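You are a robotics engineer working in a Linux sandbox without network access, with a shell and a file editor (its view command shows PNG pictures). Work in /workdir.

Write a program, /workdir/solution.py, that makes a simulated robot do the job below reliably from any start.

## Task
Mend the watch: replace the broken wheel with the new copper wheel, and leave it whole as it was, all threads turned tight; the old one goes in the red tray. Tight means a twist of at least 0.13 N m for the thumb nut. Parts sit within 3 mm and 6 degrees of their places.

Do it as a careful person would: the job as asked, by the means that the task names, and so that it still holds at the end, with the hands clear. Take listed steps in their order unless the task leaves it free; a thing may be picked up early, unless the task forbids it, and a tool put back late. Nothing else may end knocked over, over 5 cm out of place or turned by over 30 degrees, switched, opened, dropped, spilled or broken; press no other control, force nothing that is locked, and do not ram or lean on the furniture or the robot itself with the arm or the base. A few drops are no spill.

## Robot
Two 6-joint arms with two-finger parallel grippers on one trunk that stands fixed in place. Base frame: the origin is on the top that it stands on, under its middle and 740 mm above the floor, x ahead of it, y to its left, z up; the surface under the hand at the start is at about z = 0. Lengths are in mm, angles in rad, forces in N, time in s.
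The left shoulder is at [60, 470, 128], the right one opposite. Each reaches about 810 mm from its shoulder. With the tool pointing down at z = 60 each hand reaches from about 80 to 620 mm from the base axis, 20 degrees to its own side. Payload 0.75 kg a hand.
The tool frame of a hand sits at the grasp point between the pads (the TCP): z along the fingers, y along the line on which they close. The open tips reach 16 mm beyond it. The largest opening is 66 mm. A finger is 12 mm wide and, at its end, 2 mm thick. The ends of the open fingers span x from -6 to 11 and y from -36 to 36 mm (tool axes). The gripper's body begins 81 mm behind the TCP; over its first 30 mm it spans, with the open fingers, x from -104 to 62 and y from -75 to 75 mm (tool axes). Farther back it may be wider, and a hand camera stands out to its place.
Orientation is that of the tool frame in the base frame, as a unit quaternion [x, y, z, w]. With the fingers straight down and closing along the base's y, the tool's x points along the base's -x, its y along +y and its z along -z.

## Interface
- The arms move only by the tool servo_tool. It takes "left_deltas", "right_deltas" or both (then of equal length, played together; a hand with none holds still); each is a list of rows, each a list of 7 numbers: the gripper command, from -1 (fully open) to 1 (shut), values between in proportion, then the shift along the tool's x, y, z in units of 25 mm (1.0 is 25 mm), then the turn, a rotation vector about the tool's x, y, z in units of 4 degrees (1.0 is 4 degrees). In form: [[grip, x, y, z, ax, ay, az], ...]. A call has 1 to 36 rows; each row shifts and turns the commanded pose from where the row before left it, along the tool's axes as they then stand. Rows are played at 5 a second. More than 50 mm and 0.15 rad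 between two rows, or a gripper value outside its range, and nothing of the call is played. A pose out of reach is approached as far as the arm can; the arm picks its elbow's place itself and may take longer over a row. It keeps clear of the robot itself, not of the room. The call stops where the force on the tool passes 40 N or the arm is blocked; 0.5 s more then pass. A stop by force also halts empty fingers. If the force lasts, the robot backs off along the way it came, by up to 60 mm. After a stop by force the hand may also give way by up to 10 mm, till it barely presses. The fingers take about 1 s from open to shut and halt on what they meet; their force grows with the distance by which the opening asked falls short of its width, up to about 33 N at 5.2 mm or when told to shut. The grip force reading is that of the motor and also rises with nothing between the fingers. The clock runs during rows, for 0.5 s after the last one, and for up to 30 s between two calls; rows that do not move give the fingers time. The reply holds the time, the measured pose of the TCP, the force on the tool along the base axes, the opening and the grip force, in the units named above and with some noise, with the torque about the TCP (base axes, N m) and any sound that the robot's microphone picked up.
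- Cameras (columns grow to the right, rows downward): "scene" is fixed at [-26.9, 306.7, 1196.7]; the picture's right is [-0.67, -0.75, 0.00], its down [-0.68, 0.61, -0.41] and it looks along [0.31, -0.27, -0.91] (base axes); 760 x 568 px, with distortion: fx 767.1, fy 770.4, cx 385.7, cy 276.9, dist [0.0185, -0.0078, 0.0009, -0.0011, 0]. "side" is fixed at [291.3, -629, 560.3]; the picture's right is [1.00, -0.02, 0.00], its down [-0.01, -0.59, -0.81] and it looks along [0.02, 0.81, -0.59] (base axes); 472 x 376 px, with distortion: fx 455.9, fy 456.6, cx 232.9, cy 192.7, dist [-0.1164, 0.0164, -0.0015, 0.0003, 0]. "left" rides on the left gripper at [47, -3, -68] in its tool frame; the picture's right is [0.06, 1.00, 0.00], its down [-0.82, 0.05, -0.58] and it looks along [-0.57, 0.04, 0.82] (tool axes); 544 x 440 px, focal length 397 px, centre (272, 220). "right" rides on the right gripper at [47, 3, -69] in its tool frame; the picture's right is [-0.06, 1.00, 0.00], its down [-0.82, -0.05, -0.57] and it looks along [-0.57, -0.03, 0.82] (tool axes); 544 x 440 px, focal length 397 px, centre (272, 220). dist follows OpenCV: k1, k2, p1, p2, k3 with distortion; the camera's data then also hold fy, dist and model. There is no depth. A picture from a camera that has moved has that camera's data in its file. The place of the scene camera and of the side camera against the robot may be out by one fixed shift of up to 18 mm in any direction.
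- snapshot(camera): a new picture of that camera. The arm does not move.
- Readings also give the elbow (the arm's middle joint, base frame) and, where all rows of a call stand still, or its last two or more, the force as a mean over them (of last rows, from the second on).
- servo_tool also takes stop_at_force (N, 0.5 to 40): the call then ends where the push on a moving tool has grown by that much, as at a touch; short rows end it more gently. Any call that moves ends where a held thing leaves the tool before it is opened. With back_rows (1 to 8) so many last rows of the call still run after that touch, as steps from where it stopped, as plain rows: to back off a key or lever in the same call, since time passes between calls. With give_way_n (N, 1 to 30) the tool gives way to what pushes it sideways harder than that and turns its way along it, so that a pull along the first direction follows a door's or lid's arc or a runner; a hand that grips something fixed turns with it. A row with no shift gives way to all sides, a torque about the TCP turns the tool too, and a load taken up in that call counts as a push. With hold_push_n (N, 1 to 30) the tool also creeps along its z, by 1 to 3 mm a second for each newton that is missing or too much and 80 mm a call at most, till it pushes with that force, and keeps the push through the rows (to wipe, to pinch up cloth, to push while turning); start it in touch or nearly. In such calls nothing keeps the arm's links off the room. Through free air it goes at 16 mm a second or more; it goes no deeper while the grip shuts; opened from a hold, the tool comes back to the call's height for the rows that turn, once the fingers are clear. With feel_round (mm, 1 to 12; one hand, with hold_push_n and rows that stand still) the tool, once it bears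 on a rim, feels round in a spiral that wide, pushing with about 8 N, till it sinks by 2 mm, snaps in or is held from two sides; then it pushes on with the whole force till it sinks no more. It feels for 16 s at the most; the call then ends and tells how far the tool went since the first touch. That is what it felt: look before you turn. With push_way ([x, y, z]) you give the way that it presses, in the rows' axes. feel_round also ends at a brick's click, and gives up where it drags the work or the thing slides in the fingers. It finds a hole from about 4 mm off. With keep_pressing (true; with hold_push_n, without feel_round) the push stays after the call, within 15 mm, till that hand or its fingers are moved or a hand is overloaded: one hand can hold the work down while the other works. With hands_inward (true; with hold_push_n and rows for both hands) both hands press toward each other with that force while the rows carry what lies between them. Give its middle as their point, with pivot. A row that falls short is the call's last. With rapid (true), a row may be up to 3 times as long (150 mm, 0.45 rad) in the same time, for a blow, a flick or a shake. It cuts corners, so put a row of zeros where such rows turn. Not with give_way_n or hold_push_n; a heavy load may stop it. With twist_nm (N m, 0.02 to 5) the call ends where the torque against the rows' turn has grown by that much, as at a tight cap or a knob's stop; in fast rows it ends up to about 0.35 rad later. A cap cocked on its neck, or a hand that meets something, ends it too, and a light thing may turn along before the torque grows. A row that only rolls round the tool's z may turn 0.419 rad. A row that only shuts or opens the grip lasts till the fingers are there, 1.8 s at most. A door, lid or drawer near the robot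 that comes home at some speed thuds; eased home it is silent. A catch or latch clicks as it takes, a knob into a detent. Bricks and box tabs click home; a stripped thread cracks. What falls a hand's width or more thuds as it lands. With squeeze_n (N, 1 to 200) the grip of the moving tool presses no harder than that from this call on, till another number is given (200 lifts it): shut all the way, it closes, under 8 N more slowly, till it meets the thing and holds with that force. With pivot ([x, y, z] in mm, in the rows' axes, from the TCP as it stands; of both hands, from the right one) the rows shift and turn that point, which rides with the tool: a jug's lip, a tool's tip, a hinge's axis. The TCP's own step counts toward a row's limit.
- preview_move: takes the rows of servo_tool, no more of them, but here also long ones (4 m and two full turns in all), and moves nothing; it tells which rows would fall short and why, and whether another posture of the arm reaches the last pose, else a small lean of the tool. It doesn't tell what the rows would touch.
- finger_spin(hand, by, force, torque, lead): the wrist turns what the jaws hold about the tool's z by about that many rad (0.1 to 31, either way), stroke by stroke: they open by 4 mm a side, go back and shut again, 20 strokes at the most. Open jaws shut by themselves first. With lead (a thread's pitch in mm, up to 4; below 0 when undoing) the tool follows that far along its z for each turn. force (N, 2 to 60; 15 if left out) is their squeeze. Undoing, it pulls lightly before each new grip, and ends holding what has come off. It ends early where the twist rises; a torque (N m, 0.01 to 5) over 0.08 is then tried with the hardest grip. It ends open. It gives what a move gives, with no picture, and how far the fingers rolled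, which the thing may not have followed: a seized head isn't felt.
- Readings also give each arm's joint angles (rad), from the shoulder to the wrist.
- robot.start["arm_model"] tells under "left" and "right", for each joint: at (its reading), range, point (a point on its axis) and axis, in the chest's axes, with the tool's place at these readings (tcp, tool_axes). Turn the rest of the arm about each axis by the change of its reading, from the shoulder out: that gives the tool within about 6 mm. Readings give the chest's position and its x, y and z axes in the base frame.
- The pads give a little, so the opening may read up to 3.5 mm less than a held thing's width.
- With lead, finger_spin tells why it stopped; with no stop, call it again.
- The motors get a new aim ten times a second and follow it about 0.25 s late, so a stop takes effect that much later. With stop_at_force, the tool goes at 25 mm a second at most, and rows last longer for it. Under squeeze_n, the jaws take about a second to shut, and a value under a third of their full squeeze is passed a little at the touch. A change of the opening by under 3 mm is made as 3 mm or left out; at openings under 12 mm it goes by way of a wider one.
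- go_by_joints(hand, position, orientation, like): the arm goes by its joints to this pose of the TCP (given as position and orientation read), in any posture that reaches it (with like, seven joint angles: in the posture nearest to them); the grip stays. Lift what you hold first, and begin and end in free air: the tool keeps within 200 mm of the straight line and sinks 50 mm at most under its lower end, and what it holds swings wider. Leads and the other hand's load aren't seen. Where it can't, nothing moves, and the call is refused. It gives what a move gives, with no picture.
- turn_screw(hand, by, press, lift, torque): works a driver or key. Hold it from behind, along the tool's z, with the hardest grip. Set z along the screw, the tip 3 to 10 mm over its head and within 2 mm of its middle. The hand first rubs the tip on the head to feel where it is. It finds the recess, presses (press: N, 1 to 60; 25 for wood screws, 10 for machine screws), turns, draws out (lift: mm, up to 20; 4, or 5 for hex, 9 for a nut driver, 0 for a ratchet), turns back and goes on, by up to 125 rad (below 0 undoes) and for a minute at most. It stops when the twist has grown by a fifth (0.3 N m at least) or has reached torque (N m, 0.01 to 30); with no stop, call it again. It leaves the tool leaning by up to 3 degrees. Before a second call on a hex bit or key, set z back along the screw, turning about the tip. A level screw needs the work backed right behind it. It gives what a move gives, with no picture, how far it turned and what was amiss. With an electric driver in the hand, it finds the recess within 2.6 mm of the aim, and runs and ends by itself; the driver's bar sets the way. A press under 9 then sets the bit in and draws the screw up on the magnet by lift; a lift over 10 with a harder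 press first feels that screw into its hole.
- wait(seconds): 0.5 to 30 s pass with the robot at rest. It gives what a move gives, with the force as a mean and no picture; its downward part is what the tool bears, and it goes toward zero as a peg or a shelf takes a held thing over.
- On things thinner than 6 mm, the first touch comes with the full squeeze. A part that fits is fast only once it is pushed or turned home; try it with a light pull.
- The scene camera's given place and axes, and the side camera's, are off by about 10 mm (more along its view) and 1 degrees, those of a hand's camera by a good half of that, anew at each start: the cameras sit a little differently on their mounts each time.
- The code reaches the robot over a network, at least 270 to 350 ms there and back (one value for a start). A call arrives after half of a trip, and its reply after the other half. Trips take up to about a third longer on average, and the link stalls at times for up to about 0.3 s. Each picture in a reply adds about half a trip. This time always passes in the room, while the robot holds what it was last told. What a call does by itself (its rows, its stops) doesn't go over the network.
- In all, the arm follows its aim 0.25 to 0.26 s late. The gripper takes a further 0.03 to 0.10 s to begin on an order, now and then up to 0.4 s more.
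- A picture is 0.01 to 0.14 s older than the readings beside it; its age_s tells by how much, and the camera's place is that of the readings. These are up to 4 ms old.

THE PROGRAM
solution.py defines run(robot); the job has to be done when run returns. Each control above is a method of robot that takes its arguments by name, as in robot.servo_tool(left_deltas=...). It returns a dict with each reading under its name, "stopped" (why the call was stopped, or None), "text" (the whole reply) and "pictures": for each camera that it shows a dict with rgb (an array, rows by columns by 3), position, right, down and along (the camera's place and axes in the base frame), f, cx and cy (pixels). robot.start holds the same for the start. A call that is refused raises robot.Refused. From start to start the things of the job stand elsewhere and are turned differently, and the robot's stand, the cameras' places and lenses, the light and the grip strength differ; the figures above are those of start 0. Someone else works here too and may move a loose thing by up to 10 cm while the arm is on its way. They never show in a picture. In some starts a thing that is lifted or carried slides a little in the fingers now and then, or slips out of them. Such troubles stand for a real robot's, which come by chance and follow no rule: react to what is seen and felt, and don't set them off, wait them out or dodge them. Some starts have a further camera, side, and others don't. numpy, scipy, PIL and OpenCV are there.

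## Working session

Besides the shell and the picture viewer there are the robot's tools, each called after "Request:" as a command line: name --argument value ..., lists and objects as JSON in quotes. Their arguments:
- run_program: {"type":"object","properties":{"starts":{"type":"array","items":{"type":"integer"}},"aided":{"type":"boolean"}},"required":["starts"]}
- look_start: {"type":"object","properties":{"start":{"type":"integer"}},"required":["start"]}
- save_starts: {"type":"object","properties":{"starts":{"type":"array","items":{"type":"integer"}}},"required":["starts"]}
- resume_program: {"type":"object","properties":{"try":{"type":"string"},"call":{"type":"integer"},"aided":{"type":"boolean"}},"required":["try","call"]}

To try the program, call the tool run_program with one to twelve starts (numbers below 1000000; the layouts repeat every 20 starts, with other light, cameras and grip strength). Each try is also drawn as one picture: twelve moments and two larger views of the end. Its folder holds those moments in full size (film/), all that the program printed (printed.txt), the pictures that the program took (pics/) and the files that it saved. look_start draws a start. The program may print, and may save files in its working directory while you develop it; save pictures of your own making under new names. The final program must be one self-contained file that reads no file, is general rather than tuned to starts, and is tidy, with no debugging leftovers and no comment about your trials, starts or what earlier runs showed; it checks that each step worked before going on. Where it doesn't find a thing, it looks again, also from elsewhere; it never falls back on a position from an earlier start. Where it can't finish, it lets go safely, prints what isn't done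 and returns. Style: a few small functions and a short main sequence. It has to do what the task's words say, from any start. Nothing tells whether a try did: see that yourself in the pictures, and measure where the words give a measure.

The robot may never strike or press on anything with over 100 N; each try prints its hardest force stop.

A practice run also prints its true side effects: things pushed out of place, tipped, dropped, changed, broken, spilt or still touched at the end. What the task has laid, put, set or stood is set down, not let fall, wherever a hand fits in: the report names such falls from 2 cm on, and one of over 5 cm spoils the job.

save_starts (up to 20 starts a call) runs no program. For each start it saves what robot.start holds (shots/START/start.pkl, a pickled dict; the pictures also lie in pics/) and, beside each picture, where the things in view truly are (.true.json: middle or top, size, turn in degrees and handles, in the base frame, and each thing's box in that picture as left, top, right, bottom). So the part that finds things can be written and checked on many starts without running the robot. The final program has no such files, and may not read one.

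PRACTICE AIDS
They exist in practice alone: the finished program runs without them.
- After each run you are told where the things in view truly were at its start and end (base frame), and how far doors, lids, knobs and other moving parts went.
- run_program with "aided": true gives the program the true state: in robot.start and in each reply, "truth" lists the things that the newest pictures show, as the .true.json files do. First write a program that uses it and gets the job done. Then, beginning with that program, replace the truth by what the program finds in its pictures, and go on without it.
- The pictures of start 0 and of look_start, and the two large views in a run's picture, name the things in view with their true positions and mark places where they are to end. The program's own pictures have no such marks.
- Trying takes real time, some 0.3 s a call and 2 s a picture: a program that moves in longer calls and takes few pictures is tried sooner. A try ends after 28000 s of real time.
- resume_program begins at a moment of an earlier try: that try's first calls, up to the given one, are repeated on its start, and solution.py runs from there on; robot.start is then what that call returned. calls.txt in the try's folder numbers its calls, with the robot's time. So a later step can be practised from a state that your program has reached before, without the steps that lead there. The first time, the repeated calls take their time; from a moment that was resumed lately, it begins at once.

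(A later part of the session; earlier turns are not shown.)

```bash
cd /workdir; cat src/f_bench.py src/g_job.py
```

```text
# ---------------------------------------------------------------- looking

HIGH = 98   # fingertips at this height carry a part clear over the watch
LOW = 50    # and at this one over all else
BOARD = 115
CELL = 4


def shifts(most, step):
    ticks = range(-most, most + 1, step)
    return sorted((pose((x, y, 0)) for x in ticks for y in ticks), key=lambda shift: norm(shift[:2, 3]))


NEARBY = shifts(6, 3)


class Bench:
    """The arms and what they know: where the watch and the parts are, and where the table is bare."""

    def __init__(self, robot):
        self.robot = robot
        self.arms = [Arm(robot, "left"), Arm(robot, "right")]
        self.scene_frame = np.eye(4)
        self.stack = watch_parts()
        self.cap, self.minute, self.hour, *self.nuts, self.dial = self.stack
        self.old, self.new = wheel("broken wheel", -RED), wheel("copper wheel", RED)
        self.tray = Part("red tray", staged(tray_shape(), 24, 12, 6, 3), [(0, 36, RED), (66, 74, -RED)], 64, 20, 180)
        self.things = [*self.stack, self.old, self.new, self.tray]
        for part in self.things:
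            part.pose = upright((0, 0, 0)) if part.seat is None else part.seat
        self.post_turn = 0.0
        self.cells, self.bare, self.booked = None, False, {}

    def use(self, arm):
        """Send the arms other than this one home."""
        for other in self.arms:
            home = other.base @ other.home
            if other is not arm and norm(gap(other.tool, home)[:3]) > 40:
                other.rise(HIGH)
                other.go(home, 40)
        return arm

    def arm_for(self, point, wanted=None):
        return wanted if wanted and wanted.reach(point) < REACH + 15 else min(self.arms, key=lambda arm: arm.reach(point))

    def overviews(self):
        """Views of the table: by the fixed camera with the arms out of its way, and then by the hands."""
        self.use(None)
        picture = self.robot.snapshot(camera="scene")["pictures"]["scene"]
        yield View(picture, self.scene_frame @ camera_of(picture))
        for x, y in ((170, 270), (170, 70), (330, 270)):
            for arm in self.arms:
                self.use(arm).travel(arm.base @ pointing_down((x, y * np.sign(arm.pivots[0, 1]), 190), 0), HIGH)
                yield arm.look()

    # -- the watch

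    def find_watch(self):
        """Find the watch from afar and make its frame the one to work in."""
        for view in self.overviews():
            for centre in spots(view, WATCH_RINGS, place(self.scene_frame, (330, 0, 40)), 300):
                red = np.log(view.sample(view.project(centre + polar(72, np.arange(360)))[None]))[0] @ RED
                guess = upright(centre - 40 * UP, gaussian_filter1d(red, 3, mode="wrap").argmax())
                found = fit(view, dial_stages(40)[2:], guess, spread(4, 4, 1, 0.01, 0.01, 0.06))
                if found.share > 0.4:
                    change = inv(upright(found.pose[:3, 3] * [1, 1, 0], heading(found.pose)))
                    self.scene_frame = change @ self.scene_frame
                    for arm in self.arms:
                        arm.base = change @ arm.base
                    return
        raise Trouble("the watch is not to be seen")

    def calibrate(self, arm):
        """Look at the dial from three sides."""
        towards = np.degrees(np.arctan2(*-arm.shoulder[1::-1]))
        arm.loosen(20)
        for turn, back, height in ((0, 70, 130), (-70, 50, 110), (70, 50, 110), (0, 0, 110)):
            self.use(arm).travel(pointing_down(polar(-back, towards + turn, height), towards + turn), height)
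            view = arm.look()
            starts = [None] + [upright(centre - 40 * UP, twist) for centre in spots(view, WATCH_RINGS, 40 * UP, 70, 1)
                               for twist in (0, -8, 8)]
            if not arm.sight(view, dial_stages(40), 0.7, starts + NEARBY):
                raise Trouble(f"the {arm.side} camera does not find the dial")

    def landmarks(self, arm):
        """The edges of the watch that are in sight, and the share of them that has to be found."""
        if self.dial.at(self.dial.seat, 12):
            return dial_stages(40)[1:], 0.7
        wheel = moved(CENTRE_WHEEL, upright((0, 0, 0), self.post_turn))
        return staged(wheel if arm.load is self.dial else wheel + CASE, 10, 5, 3, 2), 0.5

    def observe(self, arm, needed=True):
        """A view by the arm's camera. It measures the load and, over the watch, corrects the arm."""
        view = arm.look()
        if arm.load:
            self.gauge(arm, view)
        if norm(arm.tips[:2]) > 95:
            return view
        for slack, starts in ((1, NEARBY), (10, shifts(24, 4))):
            doubt = arm.doubt
            arm.loosen(slack)
            if arm.sight(view, *self.landmarks(arm), starts):
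                return view
            arm.doubt = doubt
        if needed:
            raise Trouble("the watch is not where it was")
        return view

    def gauge(self, arm, view):
        """Measure how the load sits in the fingers, and leave it out of the view. Tells whether it was seen."""
        part, axes, guess = arm.load, np.kron(np.eye(2), arm.tool[:3, :3]), arm.tool @ arm.held
        doubt = spread(3, 3, 3, 0.03, 0.03, 0.05) if part is self.dial else spread(2, 0.4, 1.2, 0.01, 0.03, 0.06)
        starts = [raised(guess, -slide) for slide in (0, 3, 6)] + [shift @ guess for shift in NEARBY[1:9]]
        found = best((fit(view, part.stages, guess, axes @ doubt @ axes.T, start) for start in starts), 0.7)
        if found.share > 0.45:
            arm.held = inv(arm.tool) @ found.pose
        if part is not self.dial:
            view.hide(part.hull(arm.tool @ arm.held))
        return found.share > 0.45

    # -- the table

    def survey(self, view):
        """Note which cells of the table are bare in this view."""
        self.cells, colours, seen = view.from_above(np.zeros(3), 520, CELL)
        watch = (abs(self.cells[..., :2]).max(-1) < BOARD) | (norm(self.cells - [135, 0, 0], axis=-1) < 45)
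        seen &= norm(self.cells - view.camera[:3, 3], axis=-1) < 1.7 * view.camera[2, 3]
        sample = seen & ~watch & (norm(self.cells, axis=-1) < 330)
        if sample.any():
            tint = colours - np.median(colours[sample], axis=0)
            plain = (abs(tint @ WARM) < 0.13) & (abs(tint @ RED) < 0.13) & (tint @ BRIGHT > -0.6)
            plain &= abs((tint - cv2.blur(tint, (3, 3))) @ BRIGHT) < 0.1
            self.bare = np.where(seen, plain, self.bare) & ~watch

    def room_for(self, part, arms, margin):
        """The cells where these arms can stand a part, with this margin round it and the fingers."""
        room = max(part.radius, 18) + margin
        free = distance_transform_edt(self.bare) * CELL > room
        others = [(thing.pose[:3, 3], thing.radius) for thing in self.things if thing is not part and thing.pose[2, 3] < 8]
        others += [(spot, thing.radius) for thing, spot in self.booked.items() if thing is not part]
        for centre, radius in others:
            free &= norm((self.cells - centre)[..., :2], axis=-1) > room + radius
        for arm in arms:
            ahead = place(inv(arm.base), self.cells)[..., 0]
            free &= (arm.reach(self.cells) > 240) & (arm.reach(self.cells) < REACH - 5) & (ahead > 120) & (ahead < 440)
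        return self.cells[free]

    def book(self, part, arms):
        """Book the free spot nearest to a part's seat, looking the table over till there is one."""
        views = self.overviews()
        while not len(cells := self.room_for(part, arms, 14)) and (view := next(views, None)):
            self.survey(view)
        if not len(cells) and not len(cells := self.room_for(part, arms, 3)):
            raise Trouble(f"there is no room on the table for the {part.name}")
        self.booked[part] = cells[norm(cells - part.seat[:3, 3], axis=1).argmin()]

    # -- the parts

    def guesses(self, part):
        """Poses within reach at which the overviews show something like a part."""
        last, middle = part.pose, part.height / 2 * UP
        for view in self.overviews():
            for spot in spots(view, part.rings, last[:3, 3] * [1, 1, 0] + middle, 200 if part in self.stack else 480, 3):
                guess = upright(spot - middle, heading(last))
                taken = any(thing.at(guess, 15) for thing in self.things if thing is not part)
                if abs(spot[:2]).max() > BOARD - 10 and self.arm_for(spot).reach(spot) < REACH + 30 and not taken:
                    yield guess

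    def grip_for(self, arm, part, yaw=None):
        """The pose of the tool that grips a part where it is."""
        centre, offset = place(part.pose, part.handle), 1.0 if part in self.nuts and part.mounted else 2.5
        if yaw is None:
            yaw = self.yaw_for(arm, part)
        beyond = wrap(arm.joints_for(pointing_down(centre, yaw))[5], 2 * np.pi)
        yaw -= np.degrees(beyond - np.clip(beyond, -ROLL, ROLL))
        lean = np.cross(centre - arm.shoulder, UP) / arm.reach(centre) * np.interp(arm.reach(centre), [565, 580], [0, 0.04])
        return pose(centre, lean) @ pointing_down(polar(offset, yaw), yaw)

    def yaw_for(self, arm, part):
        """Where the hand's camera looks in the grip. Near the watch the fingers shut along its rim."""
        if part.period == 360:
            return part.facing + heading(part.pose) - heading(part.seat)
        if part.mounted:
            return part.facing
        x, y = part.pose[:2, 3]
        return np.degrees(np.arctan2(y, x)) if np.hypot(x, y) < BOARD else heading(arm.base)

    def hover(self, arm, part, height, needed=True):
        """Bring the hand this high over the place where a part is thought to be, and look, past any load."""
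        if not arm.load:
            arm.width = part.width + 15 if 0 < part.width < 30 else OPEN
        aside = pose((height / 3 + (6 if part is self.tray else -9), 40 if arm.load else 0, 0))
        self.use(arm).travel(raised(self.grip_for(arm, part), height) @ aside, HIGH)
        return self.observe(arm, needed)

    def inspect(self, arm, part):
        """Look at a part on its post. The first look tells how it has to be turned in the end."""
        untouched = part.pose is part.seat
        there = find(self.hover(arm, part, part.depth + 22), part, 3, [part.pose[2, 3]])
        if untouched:
            part.pose = part.seat = upright(part.seat[:3, 3], heading(part.pose))
        return there or untouched

    def search(self, arm, part, height):
        """Look for a loose part from this high above it. Over the watch it may lie on several levels."""
        distance = norm(part.pose[:2, 3])
        view = self.hover(arm, part, max(height, (HIGH - 12 - part.pose[2, 3]) * (distance < BOARD)), False)
        for thing in self.things:
            if thing is not part and thing.radius < 12:
                view.hide(thing.hull(thing.pose))
        return find(view, part, 60, (0, 12, 28, 44, 58) if distance < BOARD + 45 else [0])

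    def close_in(self, part, wanted):
        """Look for a part where it is thought to be. Gives the arm that hangs over it if it is there."""
        arm = self.arm_for(place(part.pose, part.handle), wanted)
        near = norm(arm.tips - place(part.pose, part.handle)) < 45
        for height in [100] if part is self.tray else [28] if near else [75, 28]:
            if part.mounted:
                return arm if self.inspect(arm, part) else None
            if not self.search(arm, part, height):
                return None
        return arm

    def locate(self, part, wanted=None):
        """Find a part, also if it was moved or has fallen. Gives the arm that then hangs over it."""
        last = part.pose
        for guess in chain([last, upright(last[:3, 3] * [1, 1, 0], heading(last))], self.guesses(part)):
            part.pose = guess
            arm = self.close_in(part, wanted)
            if arm:
                return arm
            part.pose = last
        raise Trouble(f"the {part.name} is not to be seen")


# ---------------------------------------------------------------- handling

THREAD = 6              # turns, of 1 mm each, that a nut has on its stud
STROKE = ROLL / np.pi   # turns in one sweep of the wrist
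TIGHT = 0.18            # N m


class Job(Bench):
    """The steps of the work. Each checks itself, raises Trouble if it failed, and can then be tried again."""

    # -- holding

    def grasp(self, arm, part):
        tool = self.grip_for(arm, part)
        arm.settle(raised(tool, part.height + 2), 1.8, 4)
        arm.settle(tool, 1.2, 1.3)
        arm.set_fingers(0)
        self.hold(arm, part)

    def hold(self, arm, part):
        """Check that the shut fingers have the part, which they have drawn to their middle."""
        if abs(arm.opening - part.width) > 2.5:
            raise Trouble(f"the fingers missed the {part.name}")
        held = inv(arm.tool) @ part.pose
        arm.load, arm.held = part, pose((0, -place(held, part.handle)[1], 0)) @ held

    def release(self, arm):
        """Stop pushing, open the fingers, and draw them off the part."""
        part, arm.load = arm.load, None
        part.pose = arm.tool @ arm.held
        arm.play([arm.holding(arm.joints)] * 2)
        arm.set_fingers(part.width + (22 if part is self.dial else 14))
        arm.glide(raised(arm.tool, 22))

    def lift(self, arm, height):
        """Draw the load straight up till its foot is at this height."""
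        goal = raised(arm.tool, height - (arm.tool @ arm.held)[2, 3])
        for beyond in (5, 10, 15):
            if arm.tool[2, 3] < goal[2, 3]:
                arm.glide(raised(goal, beyond), free=False)
        if arm.tool[2, 3] < goal[2, 3]:
            raise Trouble(f"the {arm.load.name} does not come free")

    def unsnap(self, arm):
        """Pull the cap off its pin. If the watch does not stay behind, stand it down again."""
        gripping = arm.tool
        try:
            self.lift(arm, self.cap.seat[2, 3] + self.cap.depth + 2)
            self.observe(arm)
        except Trouble:
            if arm.load:
                arm.glide(gripping, free=False)
            raise

    def take(self, part, wanted=None):
        """Take a part off the watch, or up from wherever it lies. Gives the arm that holds it."""
        arm = self.locate(part, wanted)
        free = part.seat[2, 3] + part.depth if part.mounted else part.pose[2, 3] + 3
        self.grasp(arm, part)
        if part.mounted and part in self.nuts:
            self.unscrew(arm, part)
        if part.mounted and part is self.cap:
            self.unsnap(arm)
        self.lift(arm, free + 2)
        part.pose = raised(part.pose, 200)
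        if not self.gauge(arm, arm.look()):
            raise Trouble(f"the {part.name} does not sit well in the fingers")
        return arm

    def carry(self, arm, tool):
        """Carry the load to a pose, as low as the things on the way allow."""
        way = np.linspace((arm.tool @ arm.held)[:2, 3], (tool @ arm.held)[:2, 3], 30)
        self.use(arm).travel(tool, HIGH if norm(way, axis=1).min() < BOARD + arm.load.radius else LOW)

    def tool_over(self, arm, point):
        tool = pointing_down((0, 0, 0), heading(arm.base))
        return pose(point - (tool @ arm.held)[:3, 3]) @ tool

    def set_down(self, arm, point):
        """Stand the load on a point, by touch."""
        self.carry(arm, raised(self.tool_over(arm, point), 24))
        self.observe(arm)
        tool = self.tool_over(arm, point)
        arm.glide(raised(tool, 7))
        for depth in (-4, -9, -14):
            arm.glide(raised(tool, depth), free=False)
            height = arm.tool[2, 3] - tool[2, 3]
            if height > depth + 2.5 and (height < 5 or depth < -4):
                break
        if height > 7:
            self.bare = self.bare & (norm((self.cells - point)[..., :2], axis=-1) > 20)
            self.booked.pop(arm.load, None)
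            self.lift(arm, LOW - 15)
            raise Trouble(f"something is in the way of the {arm.load.name}")
        self.release(arm)

    def park(self, arm, arms=None):
        """Stand the load on its booked spot, or on a new one if that is out of reach."""
        part, arms = arm.load, arms or [arm]
        if part not in self.booked or any(each.reach(self.booked[part]) > REACH for each in arms):
            self.book(part, arms)
        self.set_down(arm, self.booked[part])

    def fetch(self, part, arm):
        """Get a part into this arm's fingers, by way of the table if only the other arm reaches it."""
        first = self.take(part, arm)
        if first is not arm:
            self.park(first, self.arms)
            if self.take(part, arm) is not arm:
                raise Trouble(f"the {part.name} lies out of the {arm.side} arm's reach")

    # -- nuts

    def regrip(self, arm, nut, roll):
        """Open the fingers, roll the wrist back, and centre it on the nut."""
        arm.load = None
        arm.roll(roll, nut.width + 14)
        arm.settle(self.grip_for(arm, nut, heading(arm.tool) + 180), 2, 1.5)

    def stroke(self, arm, nut, way, **options):
        """Turn a nut by one sweep of the wrist, up (1) or down (-1). Tells whether it turned to the end."""
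        self.regrip(arm, nut, -way * ROLL)
        ending = way < 0 and nut.at(nut.seat, 1.1)
        done = arm.roll(way * ROLL, 0, 0.2 if ending else 0.41, 1 if way > 0 else -4, **options)
        height = nut.pose[2, 3] - nut.seat[2, 3] + way * (ROLL + way * arm.joints[5]) / (2 * np.pi)
        nut.pose = raised(nut.seat, np.clip(height, 0, THREAD))
        self.hold(arm, nut)
        return done

    def unscrew(self, arm, nut):
        """Undo a nut till it is seen to stand above its thread."""
        for _ in range(3):
            for _ in range(int((THREAD + 0.4 - max(0, nut.pose[2, 3] - nut.seat[2, 3])) / STROKE) + 1):
                self.stroke(arm, nut, 1)
            self.observe(arm)
            nut.pose = raised(nut.seat, (arm.tool @ arm.held)[2, 3] - nut.seat[2, 3])
            if nut.pose[2, 3] > nut.seat[2, 3] + THREAD - 1:
                return
        raise Trouble("a thumb nut does not come off")

    def withstands(self, arm, nut):
        """Twist a nut down slowly. Tells whether it withstood the full torque."""
        self.regrip(arm, nut, 0.0)
        turned = arm.roll(-0.9, 0, 0.03, -4, twist_nm=TIGHT)
        self.hold(arm, nut)
        return not turned

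    def tighten(self, arm, nut):
        """Run a nut down till it bears, twist it tight, and try it once more."""
        for _ in range(11):
            if not self.stroke(arm, nut, -1, twist_nm=0.1) and self.withstands(arm, nut) and self.withstands(arm, nut):
                return
        raise Trouble("a thumb nut does not get tight")

    # -- building up

    def rehearse(self, arm, part):
        """Look at the open case from where a part will be put in, and see how the centre wheel is turned."""
        tool = self.grip_for(arm, replace(part, pose=part.seat))
        self.use(arm).width = OPEN
        for height in (70, 40):
            arm.travel(raised(tool, height), HIGH)
            view = arm.look()
            if not arm.sight(view, staged(CASE, 14, 8, 4, 2), 0.5, NEARBY + shifts(24, 6)):
                arm.loosen(10)
                raise Trouble("the open case is not to be seen")
            found = best(fit(view, staged(CENTRE_WHEEL, 6, 3, 2), upright((0, 0, 0), self.post_turn + turn),
                             spread(0.5, 0.5, 0.5, 0.005, 0.005, 0.1)) for turn in (0, -7.5, 7.5, -15, 15))
            if found.share > 0.5:
                self.post_turn = heading(found.pose)

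    def aim(self, arm, goal):
        """The pose of the tool that brings the load to a goal, or to one that looks the same."""
        part = arm.load
        if part.period < 360:
            goal = part.turned(goal, heading(pointing_down((0, 0, 0), part.facing) @ arm.held))
        return goal @ inv(arm.held)

    def lower(self, arm, tool, depth):
        """Push the load gently over its post and home. Tells whether it went."""
        snaps = arm.load is self.cap
        for beyond in (-4, -8, -12, -16, -20, -24) if snaps else (depth - 7, -4, -8)[int(depth < 8):]:
            arm.glide(raised(tool, beyond), free=False)
            height = arm.tool[2, 3] - tool[2, 3]
            if "snap" in (arm.reply.get("heard") or "") if snaps else height < 2 and beyond < 0:
                return True
            if height > depth - (0.5 if snaps else 1.5):
                return False
        return False

    def insert(self, arm, goal):
        """Measure the load and the watch from just above, and lower the load to its goal."""
        part = arm.load
        depth = part.seat[2, 3] + part.depth - goal[2, 3]
        self.carry(arm, raised(self.aim(arm, goal), depth + 18))
        for _ in range(4):
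            arm.glide(raised(self.aim(arm, goal), depth + 9), free=False)
            self.observe(arm)
            over = arm.line_up(raised(self.aim(arm, goal), depth + 3), 100 * (part is self.dial))
            if self.lower(arm, raised(over, -depth - 3), depth):
                return
        self.lift(arm, goal[2, 3] + depth + 2)
        raise Trouble(f"the {part.name} does not go on")

    def check(self, arm, part, goal):
        """See that a part that was let go sits at its goal."""
        part.pose = goal = part.turned(goal, heading(part.pose))
        view = arm.look() if part is self.dial else self.hover(arm, part, 24)
        found = fit(view, part.stages, goal, spread(0.8, 0.8, 3, 0.015, 0.015, 0.08))
        miss = gap(goal, found.pose)
        part.pose = found.pose
        if found.share < 0.35 or norm(miss[:2]) > 2 or not -3 < miss[2] < 1.6 or (part.period == 360 and abs(miss[5]) > 0.07):
            raise Trouble(f"the {part.name} does not sit in its place")

    # -- steps

    def prepare(self):
        """Learn the arms, find the things, and book a place on the table for each part."""
        for arm in self.arms:
            arm.anchor()
        self.use(None)
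        for arm in self.arms:
            arm.find_mount()
        self.find_watch()
        for arm in self.arms:
            self.calibrate(arm)
        self.survey(next(self.overviews()))
        for thing in (self.tray, self.new):
            thing.pose = upright((0, 0, 0))
            thing.pose = next(self.guesses(thing), thing.pose)
            if thing.at(np.eye(4)):
                raise Trouble(f"the {thing.name} is not to be seen")
        self.book(self.old, self.arms)
        self.booked[self.new] = self.booked[self.old]
        for part in (self.dial, self.minute, self.hour, self.cap, *self.nuts):
            self.book(part, [self.arm_for(place(part.seat, part.handle))])

    def take_off(self, part):
        self.park(self.take(part))

    def discard(self, part):
        arm = self.locate(self.tray)
        self.fetch(part, arm)
        if self.locate(self.tray, arm) is not arm:
            raise Trouble("the red tray was moved")
        self.set_down(arm, self.tray.pose[:3, 3] + 4 * UP)
        view = self.hover(arm, self.tray, 100)
        seen = find(view, self.tray, 60, [0]) and find(view, part, 40, [3])
        if not seen or any(abs(place(inv(self.tray.pose), part.pose[:3, 3])) > [35, 25, 9]):
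            raise Trouble(f"the {part.name} does not lie in the red tray")

    def put_on(self, part):
        arm, goal = self.arm_for(place(part.seat, part.handle)), part.seat
        if not self.dial.at(self.dial.seat, 30):
            self.rehearse(arm, part)
        if part is self.new:
            goal = goal @ upright((0, 0, 0), -1.2 * self.post_turn)
        if part in self.nuts:
            goal = raised(goal, THREAD)
        self.fetch(part, arm)
        if part in (self.hour, self.minute):
            self.insert(arm, upright((0, 0, 0), self.post_turn) @ goal)
            if abs(self.post_turn) > 2:
                arm.glide(arm.tool @ arm.held @ upright((0, 0, 0), -self.post_turn) @ inv(arm.held), free=False)
                self.post_turn = 0.0
        else:
            self.insert(arm, goal)
        self.release(arm)
        self.check(arm, part, goal)

    def screw_on(self, nut):
        arm = self.arm_for(nut.seat[:3, 3])
        self.locate(nut, arm)
        if not nut.at(nut.seat, THREAD - 1):
            self.put_on(nut)
        self.grasp(arm, nut)
        self.tighten(arm, nut)
        self.release(arm)
        self.check(arm, nut, nut.seat)

    def withdraw(self):
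        self.use(None)

    def free_hand(self, arm):
        """Leave a load on its post or stand it on the table, and bring the fingers clear."""
        if arm.load and replace(arm.load, pose=arm.tool @ arm.held).mounted:
            self.release(arm)
        elif arm.load:
            self.park(arm)
        elif arm.tips[2] < HIGH - 12:
            arm.set_fingers(max(33, arm.opening + 14))
            arm.glide(raised(arm.tool, 20), free=False)
        arm.rise(HIGH)

    def let_go(self):
        for arm in self.arms:
            for _ in range(3):
                with suppress(Trouble, self.robot.Refused):
                    self.free_hand(arm)
                    break

    def steps(self):
        return [(self.prepare,), *((self.take_off, part) for part in self.stack), (self.discard, self.old),
                (self.put_on, self.new), (self.put_on, self.dial), *((self.screw_on, nut) for nut in self.nuts),
                (self.put_on, self.hour), (self.put_on, self.minute), (self.put_on, self.cap), (self.withdraw,)]


def attempt(job, step, *parts):
    """Do a step, starting it afresh after trouble. Tells whether it worked."""
    for _ in range(5):
        try:
            step(*parts)
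            return True
        except (Trouble, job.robot.Refused) as trouble:
            print(f"Trouble: {trouble}")
            job.let_go()
    return False


def run(robot):
    job = Job(robot)
    steps = job.steps()
    while steps and attempt(job, *steps[0]):
        del steps[0]
    for step, *parts in steps:
        print("Not done:", step.__name__.replace("_", " "), *(part.name for part in parts))
```

```bash
cd /workdir; cat dev/harness.py dev/mk.py dev/lib.py dev/f.sh dev/ed.py dev/sheet.py; ls dev runs | tail -80; nproc
```

```text
# ================= development only =================
import pickle, sys, traceback, base64, zlib, time as _time
np.set_printoptions(linewidth=250, suppress=True, precision=1)
LOG, STATE, CALL0, BLOB, DEPTH, JOB, FITS = [], {}, 0, None, [0], [None], []
STOP_AFTER = None
OUT = open('out.txt', 'w')
def say(*a): print('  ' * DEPTH[0] + ' '.join(str(x) for x in a), file=OUT, flush=True)
def pp(f): return '%s h%.1f l%.1f' % (f[:3, 3], heading(f), np.degrees(np.arccos(np.clip(f[2, 2], -1, 1))))
def extra(r):
    std = ('time', 'left_', 'right_', 'chest', 'left joints', 'right joints', 'truth')
    return ' | '.join(l for l in r['text'].split('\n') if l and not l.startswith(std))[:260]
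class Spy:
    def __init__(s, robot):
        s.robot = robot; s.start = robot.start; s.Refused = robot.Refused
    def __getattr__(s, name):
        def call(**kw):
            f = sys._getframe(1); st = []
            while f and len(st) < 30:
                if f.f_code.co_name not in ('traced', 'play', 'call', '<genexpr>', 'look', 'new_look'): st.append(f.f_code.co_name)
                f = f.f_back
            try: r = getattr(s.robot, name)(**kw)
            except s.Refused as e:
                say('REFUSED', name, e); raise
            k = dict(r); k['pictures'] = {c: {**p, 'rgb': cv2.imencode('.png', p['rgb'], [cv2.IMWRITE_PNG_COMPRESSION, 1])[1].tobytes()} for c, p in r.get('pictures', {}).items()}
            LOG.append(dict(name=name, kw=kw, r=k, tag='<'.join(st[:3]), stack=st))
            if name == 'snapshot': say('#%d' % (len(LOG) - 1), 'PIC', kw['camera'], '<'.join(st[:3]))
            return r
        return call
_note = Arm.note
def note(a, r):
    _note(a, r)
    if LOG and r is not a.robot.start and hasattr(a, 'command'):
        s = a.side; t = a.tool; e = LOG[-1]; e['est'] = t; e['side'] = s
        say('#%d' % (len(LOG) - 1), s[0], 't%.0f' % r['time'], '<'.join(e['stack'][:2]), a.tips, 'y%.0f' % wrap(heading(t) + 180), 'l%.1f' % np.degrees(np.arccos(min(1, -t[2, 2]))),
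            'c', gap(a.reading, a.command)[:3].round(0), 'F', np.round(r[s + '_contact_force']), 'Tz', r[s + '_wrist_torque'][2], 'o', a.opening, extra(r))
Arm.note = note
NAMES = {'cap': 'centre cap', 'minute hand': 'long minute hand', 'hour hand': 'short hour hand', 'dial': 'dial ring'}
def truths():
    for e in LOG[::-1]:
        if e['r'].get('truth'): return e['r']['truth']
    return []
WATCH = [None]
def true_pose(part):
    for t in truths():
        if t['name'] == 'watch case':
            WATCH[0] = upright(np.array(t['centre']) * [1, 1, 0] - polar(40, t['yaw'] + 90), t['yaw'] + 90)
    if WATCH[0] is None: return ''
    out = []
    for t in truths():
        if t['name'] == NAMES.get(part.name, part.name):
            off = {'minute hand': 25, 'hour hand': 18}.get(part.name, 0)
            c = np.array(t['centre']) - polar(off, t['yaw'] + 90); c[2] = t['foot_top_z'][0]
            f = inv(WATCH[0]) @ upright(c, t['yaw'] + 90 * (part.name != 'red tray'))
            out.append((norm(gap(f, part.pose)[:3]), 'TRUE %s h%.0f tilt%d' % (f[:3, 3], heading(f), t['tilt'])))
    return min(out)[1] if out else ''
_look = Arm.look
def new_look(self):
    v = _look(self); LOG[-1].update(camera=v.camera.copy(), tool=self.tool, opening=self.opening, joints=self.joints, mount=self.mount, held=self.held if self.load else None); v.entry = LOG[-1]; return v
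Arm.look = new_look
_fit = fit
def fit(*a, **k):
    r = _fit(*a, **k); FITS.append(r); return r
def fits():
    b = best(FITS) if FITS else None
    return 'fits %d best %.2f/%d' % (len(FITS), b.share, b.count) if b else ''
_sight = Arm.sight
def sight(a, view, *x, **k):
    del FITS[:]; t0 = a.tool; ok = _sight(a, view, *x, **k); g = gap(t0 @ pose(TIP * UP), a.tool @ pose(TIP * UP))
    say('sight', ok, fits(), 'moved', g[:3], np.degrees(g[3:])); view.entry['seen'] = view.camera.copy(); return ok
Arm.sight = sight
_find = find
def find(view, part, *x, **k):
    del FITS[:]; ok = _find(view, part, *x, **k); say('find', part.name, ok, fits(), pp(part.pose), true_pose(part))
    if hasattr(view, 'entry'): view.entry.setdefault('finds', []).append((part.name, part.pose.copy(), ok))
    return ok
def trace(cls, name, after=None):
    inner = getattr(cls, name)
    def traced(self, *a, **k):
        show = [x.name if isinstance(x, Part) else x.side if isinstance(x, Arm) else np.round(x, 1) if isinstance(x, (float, int)) or (isinstance(x, np.ndarray) and x.ndim == 1) else '' for x in a]
        say('>', name, *show); DEPTH[0] += 1; del FITS[:]
        try:
            r = inner(self, *a, **k)
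            if after: say('=', name, r if isinstance(r, (bool, np.bool_)) else '', after(self, *a))
            return r
        except Trouble as t:
            if not getattr(t, 'told', 0): say('!! TROUBLE', t); t.told = 1
            raise
        finally: DEPTH[0] -= 1
    traced.__name__ = name
    setattr(cls, name, traced)
for _n, _a in dict(prepare=lambda j: {p.name: s for p, s in j.booked.items()}, calibrate=None, take_off=None, discard=None, put_on=None, tighten=None, locate=None, grasp=None, take=None,
                   unscrew=lambda j, arm, nut: '%s %s' % (pp(nut.pose), true_pose(nut)), screw_on=None, set_down=None, insert=None, lower=lambda *a: '', rehearse=lambda j, *a: j.post_turn, let_go=None, release=None, press=None,
                   gauge=lambda j, arm, *a: '%s held %s at %s' % (fits(), gap(pose(TIP * UP, np.diag([-1.0, 1, -1])), arm.held) * [1, 1, 1, 57.3, 57.3, 57.3], pp(arm.tool @ arm.held)),
                   check=lambda j, arm, part, *a: '%s %s %s' % (fits(), pp(part.pose), true_pose(part))).items():
    if hasattr(Job, _n): trace(Job, _n, _a)
_line_up = Arm.line_up
def line_up(a, tool, span):
    aim = _line_up(a, tool, span); say('lined up: miss', gap(tool, a.tool) * [1, 1, 1, 57.3, 57.3, 57.3], 'bias', gap(tool, aim)[:2], 'target', place(tool, TIP * UP), 'sag', a.sag * 1e3, 'fr', a.friction * 1e3); return aim
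Arm.line_up = line_up
def dump(job):
    ix = lambda p: None if p is None else job.things.index(p)
    plain = lambda o, skip: {k: v for k, v in o.__dict__.items() if k not in skip and isinstance(v, (np.ndarray, float, int, bool, str, tuple, type(None), np.bool_))}
    return pickle.dumps(dict(job=plain(job, ('cells',)), booked={ix(p): s for p, s in job.booked.items()}, things=[plain(p, ()) for p in job.things],
                             arms=[(plain(a, ('load',)), ix(a.load)) for a in job.arms], start=START0, done=DONE[0]))
def restore(job, d):
    job.__dict__.update(d['job']); job.booked = {job.things[i]: s for i, s in d['booked'].items()}
    ticks = np.arange(-520, 520 + CELL / 2, CELL); job.cells = np.stack(np.broadcast_arrays(ticks[:, None], ticks[None], 0.0), -1)
    for p, s in zip(job.things, d['things']): p.__dict__.update({k: v for k, v in s.items() if k in KEEP})
    for a, (s, load) in zip(job.arms, d['arms']):
        a.__dict__.update(s); a.load = None if load is None else job.things[load]; _note(a, job.robot.start)
KEEP = ('pose', 'seat', 'handle')
DONE, SKIP, START0 = [0], 0, None
class Halt(BaseException): pass
_attempt = attempt
def attempt(job, step, *parts):
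    ok = True
    if DONE[0] == 0 and BLOB: restore(job, BLOB)
    if DONE[0] >= SKIP:
        if STOP_AFTER is not None and DONE[0] > STOP_AFTER: raise Halt
        STATE[CALL0 + len(LOG)] = dump(job); say('=== STEP', DONE[0], step.__name__, *(p.name for p in parts), 'at call', CALL0 + len(LOG), 'cpu %.0f' % _time.process_time())
        ok = _attempt(job, step, *parts)
    DONE[0] += 1
    return ok
_run = run
def run(robot):
    global START0, BLOB, SKIP
    robot = Spy(robot)
    if BLOB:
        BLOB = pickle.loads(zlib.decompress(base64.b64decode(BLOB))); SKIP = BLOB['done']
        robot.start = {**BLOB['start'], **{k: v for k, v in robot.start.items() if k != 'pictures'}}
    START0 = {'arm_model': robot.start['arm_model'], 'pictures': {c: {k: v for k, v in p.items() if k != 'rgb'} for c, p in robot.start['pictures'].items()}}
    try: _run(robot)
    except Halt: pass
    except Exception:
        traceback.print_exc(file=OUT); OUT.flush(); print(traceback.format_exc()[-700:])
    finally: pickle.dump(dict(start=robot.start, log=LOG, state=STATE), open('log.pkl', 'wb'))
"""mk.py [clean] [from=RUN:STEP] [stop=N] [extra=file]"""
import sys,pickle,zlib,base64,glob
a=dict((x.split('=')+[''])[:2] for x in sys.argv[1:])
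src=''.join(open(f).read() for f in sorted(glob.glob('/workdir/src/[a-z]_*.py')))
if 'clean' not in a:
    src+=open('/workdir/dev/harness.py').read()
    if 'from' in a:
        run,step=a['from'].split(':')
        d=pickle.load(open(f'/workdir/runs/{run}/log.pkl','rb'))
        k=[k for k,v in d['state'].items() if pickle.loads(v)['done']==int(step)][0]
        print('resume at call',k)
        src+='BLOB=%r\nCALL0=%d\n'%(base64.b64encode(zlib.compress(d['state'][k])).decode(),k)
    if 'stop' in a: src+='STOP_AFTER=%s\n'%a['stop']
    if 'extra' in a: src+=open('/workdir/dev/'+a['extra']).read()
compile(src,'s','exec')
open('/workdir/solution.py','w').write(src)
print(len(src.split('\n')),'lines')
import glob,pickle,sys,os
for _f in sorted(glob.glob('/workdir/src/[a-z]_*.py')): exec(compile(open(_f).read(),_f,'exec'))
np.set_printoptions(linewidth=220, suppress=True, precision=2)
DEG=np.array([1,1,1,57.3,57.3,57.3])
_L={}
def load(run):
    if run not in _L: _L[run]=pickle.load(open(f'/workdir/runs/{run}/log.pkl','rb'))
    return _L[run]
def picture(run,i):
    e=load(run)['log'][i]; p=dict(next(iter(e['r']['pictures'].values()))); p['rgb']=cv2.imdecode(np.frombuffer(p['rgb'],np.uint8),1); return p
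def view(run,i,seen=True):
    e=load(run)['log'][i]; p=picture(run,i)
    v=View(p,e['camera'] if 'camera' in e else camera_of(p)); v.e=e; v.rgb=p['rgb']
    if 'tool' in e:
        v.tool=e['tool']
        for s in (1,-1): v.hide(place(e['tool'],finger_hull(e['opening'],s)))
        if seen and e.get('seen') is not None: v.tool=e['seen']@inv(e['camera'])@e['tool']; v.camera=e['seen']
    return v
def rect(v,c,z,r,size=600,gain=1.3,grid=5):
    u=(np.arange(size)-size/2+.5)*2*r/size
    P=np.stack([c[0]-u[:,None]+0*u[None],c[1]-u[None]+0*u[:,None],np.full((size,size),z)],-1)
    px=v.project(P).astype(np.float32)
    im=cv2.remap(v.rgb,px[...,0],px[...,1],cv2.INTER_CUBIC)
    im=(255*(im/255.)**(1/gain)).astype(np.uint8)
    if grid:
        for x in np.arange(-int(r/grid)*grid,r+.1,grid):
            for y in np.arange(-int(r/grid)*grid,r+.1,grid):
                cv2.circle(im,(int(size/2+x*size/2/r),int(size/2+y*size/2/r)),2 if x==0 and y==0 else 1,(0,255,255),-1)
    return im
def overlay(v,frame,curves,scale=2,box=None,gain=1.3,text=''):
    im=(255*(v.rgb/255.)**(1/gain)).astype(np.uint8)
    x0,y0=0,0
    if box is not None:
        if np.isscalar(box): box=[*v.project(frame[:3,3]+5*UP),box]
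        x0,y0=int(box[0]-box[2]),int(box[1]-box[2]); M=np.array([[1.,0,-x0],[0,1,-y0]]); im=cv2.warpAffine(im,M,(2*box[2],2*box[2]))
    im=cv2.resize(im,None,fx=scale,fy=scale,interpolation=cv2.INTER_CUBIC)
    for c in curves:
        pts,finds,nor,ok=find_edges(v,frame,c,1.5)
        if not len(pts): continue
        px=v.project(place(frame,pts))
        good=ok&(abs(((finds-px)*nor).sum(1))<1)
        for p,g in zip(px,good): cv2.circle(im,tuple(((p-[x0,y0]+.5)*scale*16-8).astype(int).tolist()),16,(0,255,0) if g else (255,0,255),-1,cv2.LINE_AA,4)
    if text: cv2.putText(im,text,(4,im.shape[0]-8),0,0.5,(0,255,255),1,cv2.LINE_AA)
    return im
def save(ims,cols=3,name='v/c.png'):
    h=max(i.shape[0] for i in ims); w=max(i.shape[1] for i in ims); rows=(len(ims)+cols-1)//cols
    W=np.zeros((rows*h,cols*w,3),np.uint8)
    for k,im in enumerate(ims): W[k//cols*h:k//cols*h+im.shape[0],k%cols*w:k%cols*w+im.shape[1]]=im
    cv2.imwrite('/workdir/'+name,W[...,::-1])
def calibrate(make,p0,items,steps=3,reach=2,sig=None):
    """items: (view, guess, doubt). make(params)->curves"""
    p=np.array(p0,float); sig=np.ones(len(p)) if sig is None else np.array(sig,float); poses=[g for _,g,_ in items]
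    for it in range(steps):
        n=len(p); H=np.zeros((n+6*len(items),)*2); g=np.zeros(len(H)); H[:n,:n]=np.diag(1/sig**2); g[:n]=(p-p0)/sig**2; info=[]
        for k,(v,G,D) in enumerate(items):
            f=fit(v,staged(make(p),*((12,6,3,reach) if it==0 else (3,reach))),G,D,poses[k]); poses[k]=F=f.pose; info.append((f.share,f.count))
            eye=place(inv(F),v.camera[:3,3]); base=make(p)
            def pts(q):
                out=[]
                for c,b in zip(make(q),base):
                    facing=((eye-b.points)*b.across).sum(1)>0; P0=b.points-b.wall*facing[:,None]*UP
                    out.append((c.points-c.wall*facing[:,None]*UP)[v.sees(v.project(place(F,P0)))])
                return np.concatenate(out)
            _,fi,no,ok=map(np.concatenate,zip(*(find_edges(v,F,c,reach) for c in base)))
            ms=lambda q,s:((v.project(place(nudged(F,s),pts(q)))-fi)*no).sum(1)
            m=ms(p,np.zeros(6)); J=np.array([ms(p+1e-4*a,np.zeros(6))-m for a in np.eye(n)]+[ms(p,1e-4*a)-m for a in np.eye(6)]).T/1e-4
            w=ok/(1+(m/.6)**2); ix=np.r_[:n,n+6*k:n+6*k+6]
            H[np.ix_(ix,ix)]+=J.T@(J*w[:,None]); g[ix]+=J.T@(w*m)
            H[np.ix_(ix[n:],ix[n:])]+=inv(D); g[ix[n:]]+=inv(D)@gap(G,F)
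        d=-np.linalg.solve(H,g); p=p+d[:n]; poses=[nudged(F,d[n+6*k:n+6*k+6]) for k,F in enumerate(poses)]
    print('params',p,'+-',np.sqrt(np.diag(inv(H))[:n]))
    print('shares',np.array(info)[:,0])
    return p,poses
#!/bin/bash
# f.sh RUN STEP  -> compact trace of one step
sed 's/  */ /g; s/\[ /[/g; s/; the commanded pose is now the measured one//; s/stopped in row/STOP/; s/ (\(left\|right\) hand)//; s/ | stopped.*//' /workdir/runs/$1/out.txt | awk -v s=$2 '/=== STEP/{on=($3==s)} on' | grep -v '> gauge\|anchor<\| PIC ' | cut -c1-${3:-160}
def sub(p,*pairs):
    p='/workdir/src/'+p; s=open(p).read()
    for a,b in zip(pairs[::2],pairs[1::2]):
        assert s.count(a)==1,(p,a,s.count(a))
        s=s.replace(a,b)
    open(p,'w').write(s)
import pickle,sys,numpy as np,cv2
def pics(run):
    d=pickle.load(open(f'{run}/log.pkl','rb'))
    out=[]
    for i,e in enumerate(d['log']):
        for c,p in e['r'].get('pictures',{}).items():
            im=p['rgb']
            if isinstance(im,bytes): im=cv2.imdecode(np.frombuffer(im,np.uint8),1)
            out.append((i,e.get('tag',''),c,im))
    return out
def sheet(items,name,cols=3,scale=1.0):
    w,h=int(544*scale),int(440*scale)
    rows=(len(items)+cols-1)//cols
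    W=np.zeros((rows*h,cols*w,3),np.uint8)
    for k,(i,tag,c,im) in enumerate(items):
        im=cv2.resize(im,(w,h),interpolation=cv2.INTER_AREA if scale<1 else cv2.INTER_CUBIC).copy()
        cv2.putText(im,f'{i} {tag}',(4,h-8),0,0.55,(0,255,0),1,cv2.LINE_AA)
        W[k//cols*h:k//cols*h+h,k%cols*w:k%cols*w+w]=im
    cv2.imwrite(name,W[...,::-1])
if __name__=='__main__':
    P=pics(sys.argv[1])
    print(' '.join(f'{i}:{t}' for i,t,c,_ in P)) if len(sys.argv)<3 else None
    if len(sys.argv)>2:
        sel=sys.argv[2]
        if ':' in sel:
            a,b=map(int,sel.split(':')); P=[p for p in P if a<=p[0]<=b]
        elif sel!='all':
            s=list(map(int,sel.split(','))); P=[p for p in P if p[0] in s]
        sheet(P,'v/s.png',int(sys.argv[3]) if len(sys.argv)>3 else 3,float(sys.argv[4]) if len(sys.argv)>4 else 1)
t5.py
t6.py
t7.py
t8.py
t9.py
tr.sh
x_far.py
x_short.py

runs:
002_start0
003_start0
003_start7
004_start0
004_start11
004_start5
004_start7
005_start0
005_start7
006_start0
007_start0
008_start0
009_start0
010_start0
011_start0
012_start0
013_start0
014_start1
014_start10
014_start12
014_start13
014_start15
014_start17
014_start2
014_start3
014_start4
014_start6
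014_start8
014_start9
015_start1
015_start2
016_start0
017_start0
017_start1
017_start2
017_start3
017_start4
017_start5
017_start6
017_start7
017_start8
017_start9
018_start6
019_start6
020_start0
020_start1
020_start13
020_start2
020_start4
020_start6
020_start7
020_start9
021_start0
021_start1
021_start10
021_start17
021_start2
021_start4
022_start102
022_start103
022_start105
022_start106
022_start107
022_start108
022_start109
022_start111
022_start112
022_start114
022_start117
022_start118
2
```

```bash
cd /workdir; dev/f.sh 022_start111 0 | head -60; python3 dev/sheet.py runs/022_start111 | cut -c1-900
```

```text
=== STEP 0 prepare at call 0 cpu 0
> prepare
 #2 l t5 go<use [321.4 470.9 188.8] y-0 l0.6 c [-1. -1. 6.] F [6. -0. 3.] Tz 0.01 o 65.9 
 #3 r t8 go<use [320.9 -469.8 190.9] y-0 l0.1 c [-0. -0. 3.] F [5. 1. 4.] Tz -0.01 o 65.9 
 #7 l t14 go<travel [167.9 272.6 189.4] y0 l0.3 c [2. -3. 4.] F [-3. 5. -3.] Tz 0.0 o 65.9 
 #10 l t18 go<use [316.7 469.6 190.6] y0 l0.1 c [4. 0. 4.] F [-4. -1. -2.] Tz 0.0 o 65.9 
 #11 r t21 go<travel [169.8 -273.6 190. ] y0 l0.4 c [0. 4. 4.] F [-3. -4. -3.] Tz 0.05 o 65.9 
 #14 r t25 go<use [316.1 -469.5 189.5] y0 l0.2 c [4. -0. 5.] F [-5. -0. -4.] Tz -0.01 o 65.9 
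 #15 l t29 go<travel [169.6 71.5 191.7] y-0 l0.1 c [0. -1. 7.] F [-2. 7. -2.] Tz 0.01 o 65.9 
 > calibrate left
 #18 l t33 go<travel [28.4 63.6 134.8] y-114 l0.6 c [0. -1. 4.] F [0. -2. 4.] Tz 0.04 o 65.9 
 sight True fits 29 best 0.84/427 moved [4.2 2.2 -2.5] [-0.1 -1.4 -6.2]
 #21 l t38 go<travel [50.2 -1.4 113.2] y176 l0.3 c [2. -2. 7.] F [-5. 7. -3.] Tz 0.03 o 65.9 
 sight True fits 1 best 0.86/438 moved [-1.1 0.1 0.4] [-0.2 -0.1 -0.1]
 #24 l t45 go<travel [-34.1 35.3 114.4] y-44 l0.3 c [0. -3. 6.] F [-4. 8. -2.] Tz -0.02 o 65.9 
 sight True fits 1 best 0.87/444 moved [0.5 0.1 -0.4] [-0. -0. 0.1]
 #27 l t49 go<travel [-0.5 1.8 113.9] y-114 l0.4 c [3. -2. 7.] F [-5. 9. -3.] Tz 0.04 o 65.9 
 sight True fits 29 best 0.83/317 moved [-0. 0.3 -0.1] [0. -0. -0.1]
 > calibrate right
 #30 l t55 go<use [360.3 205.3 185.7] y-58 l0.9 c [1. 0. 9.] F [2. -0. -5.] Tz 0.01 o 65.9 
 #31 r t59 go<travel [-70.7 -12.3 133.9] y9 l0.3 c [1. 2. 9.] F [-6. -13. -4.] Tz -0.03 o 65.9 
 sight True fits 1 best 0.89/470 moved [-3.4 9.2 -2.2] [-1.3 0.8 -3.4]
 #34 r t64 go<travel [-25. 41.9 114.9] y-60 l0.4 c [-1. 2. 10.] F [2. 5. 3.] Tz 0.01 o 65.9 
 sight True fits 1 best 0.88/408 moved [1.3 -2.4 0.1] [-0.3 -0.2 -0.1]
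 #37 r t70 go<travel [-16.1 -47.2 115.5] y80 l0.6 c [2. -1. 9.] F [-4. -5. -1.] Tz -0.01 o 65.9 
 sight True fits 1 best 0.91/406 moved [-0.1 1. 0. ] [-0.1 -0. 0. ]
 #40 r t75 go<travel [-18.8 -1.8 115.2] y10 l0.3 c [0. 1. 10.] F [-7. -13. -2.] Tz 0.02 o 65.9 
 sight True fits 1 best 0.85/333 moved [-0. -0.5 -0. ] [0. -0. -0.1]
 #43 r t81 go<use [-451.9 -264.4 187.9] y-59 l0.5 c [0. -0. 6.] F [5. 0. -2.] Tz 0.01 o 65.9 
 #48 l t86 go<travel [113.7 230.9 188.9] y-58 l0.2 c [3. -4. 5.] F [-3. 4. -2.] Tz -0.01 o 65.9 
 = prepare {'broken wheel': array([-68., 152., 0.]), 'copper wheel': array([-68., 152., 0.]), 'dial': array([264., 64., 0.]), 'minute hand': array([-180., 48., 
4:find_mount<prepare<attempt 5:find_mount<prepare<attempt 6:overviews<find_watch<prepare 9:overviews<find_watch<prepare 13:overviews<find_watch<prepare 17:overviews<find_watch<prepare 20:calibrate<prepare<attempt 23:calibrate<prepare<attempt 26:calibrate<prepare<attempt 29:calibrate<prepare<attempt 33:calibrate<prepare<attempt 36:calibrate<prepare<attempt 39:calibrate<prepare<attempt 42:calibrate<prepare<attempt 44:overviews<prepare<attempt 45:overviews<guesses<prepare 46:overviews<guesses<prepare 47:overviews<book<prepare 50:overviews<book<prepare 54:observe<hover<inspect 59:observe<unsnap<take 60:take<take_off<attempt 65:observe<set_down<park 75:observe<hover<inspect 80:take<take_off<attempt 85:observe<set_down<park 95:observe<hover<inspect 100:take<take_off<attempt 105:observe<set_down<park 116:observe<hover<inspect 124:observe<hover<inspect 132:observe<hover<inspect 141:observe<hover
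```

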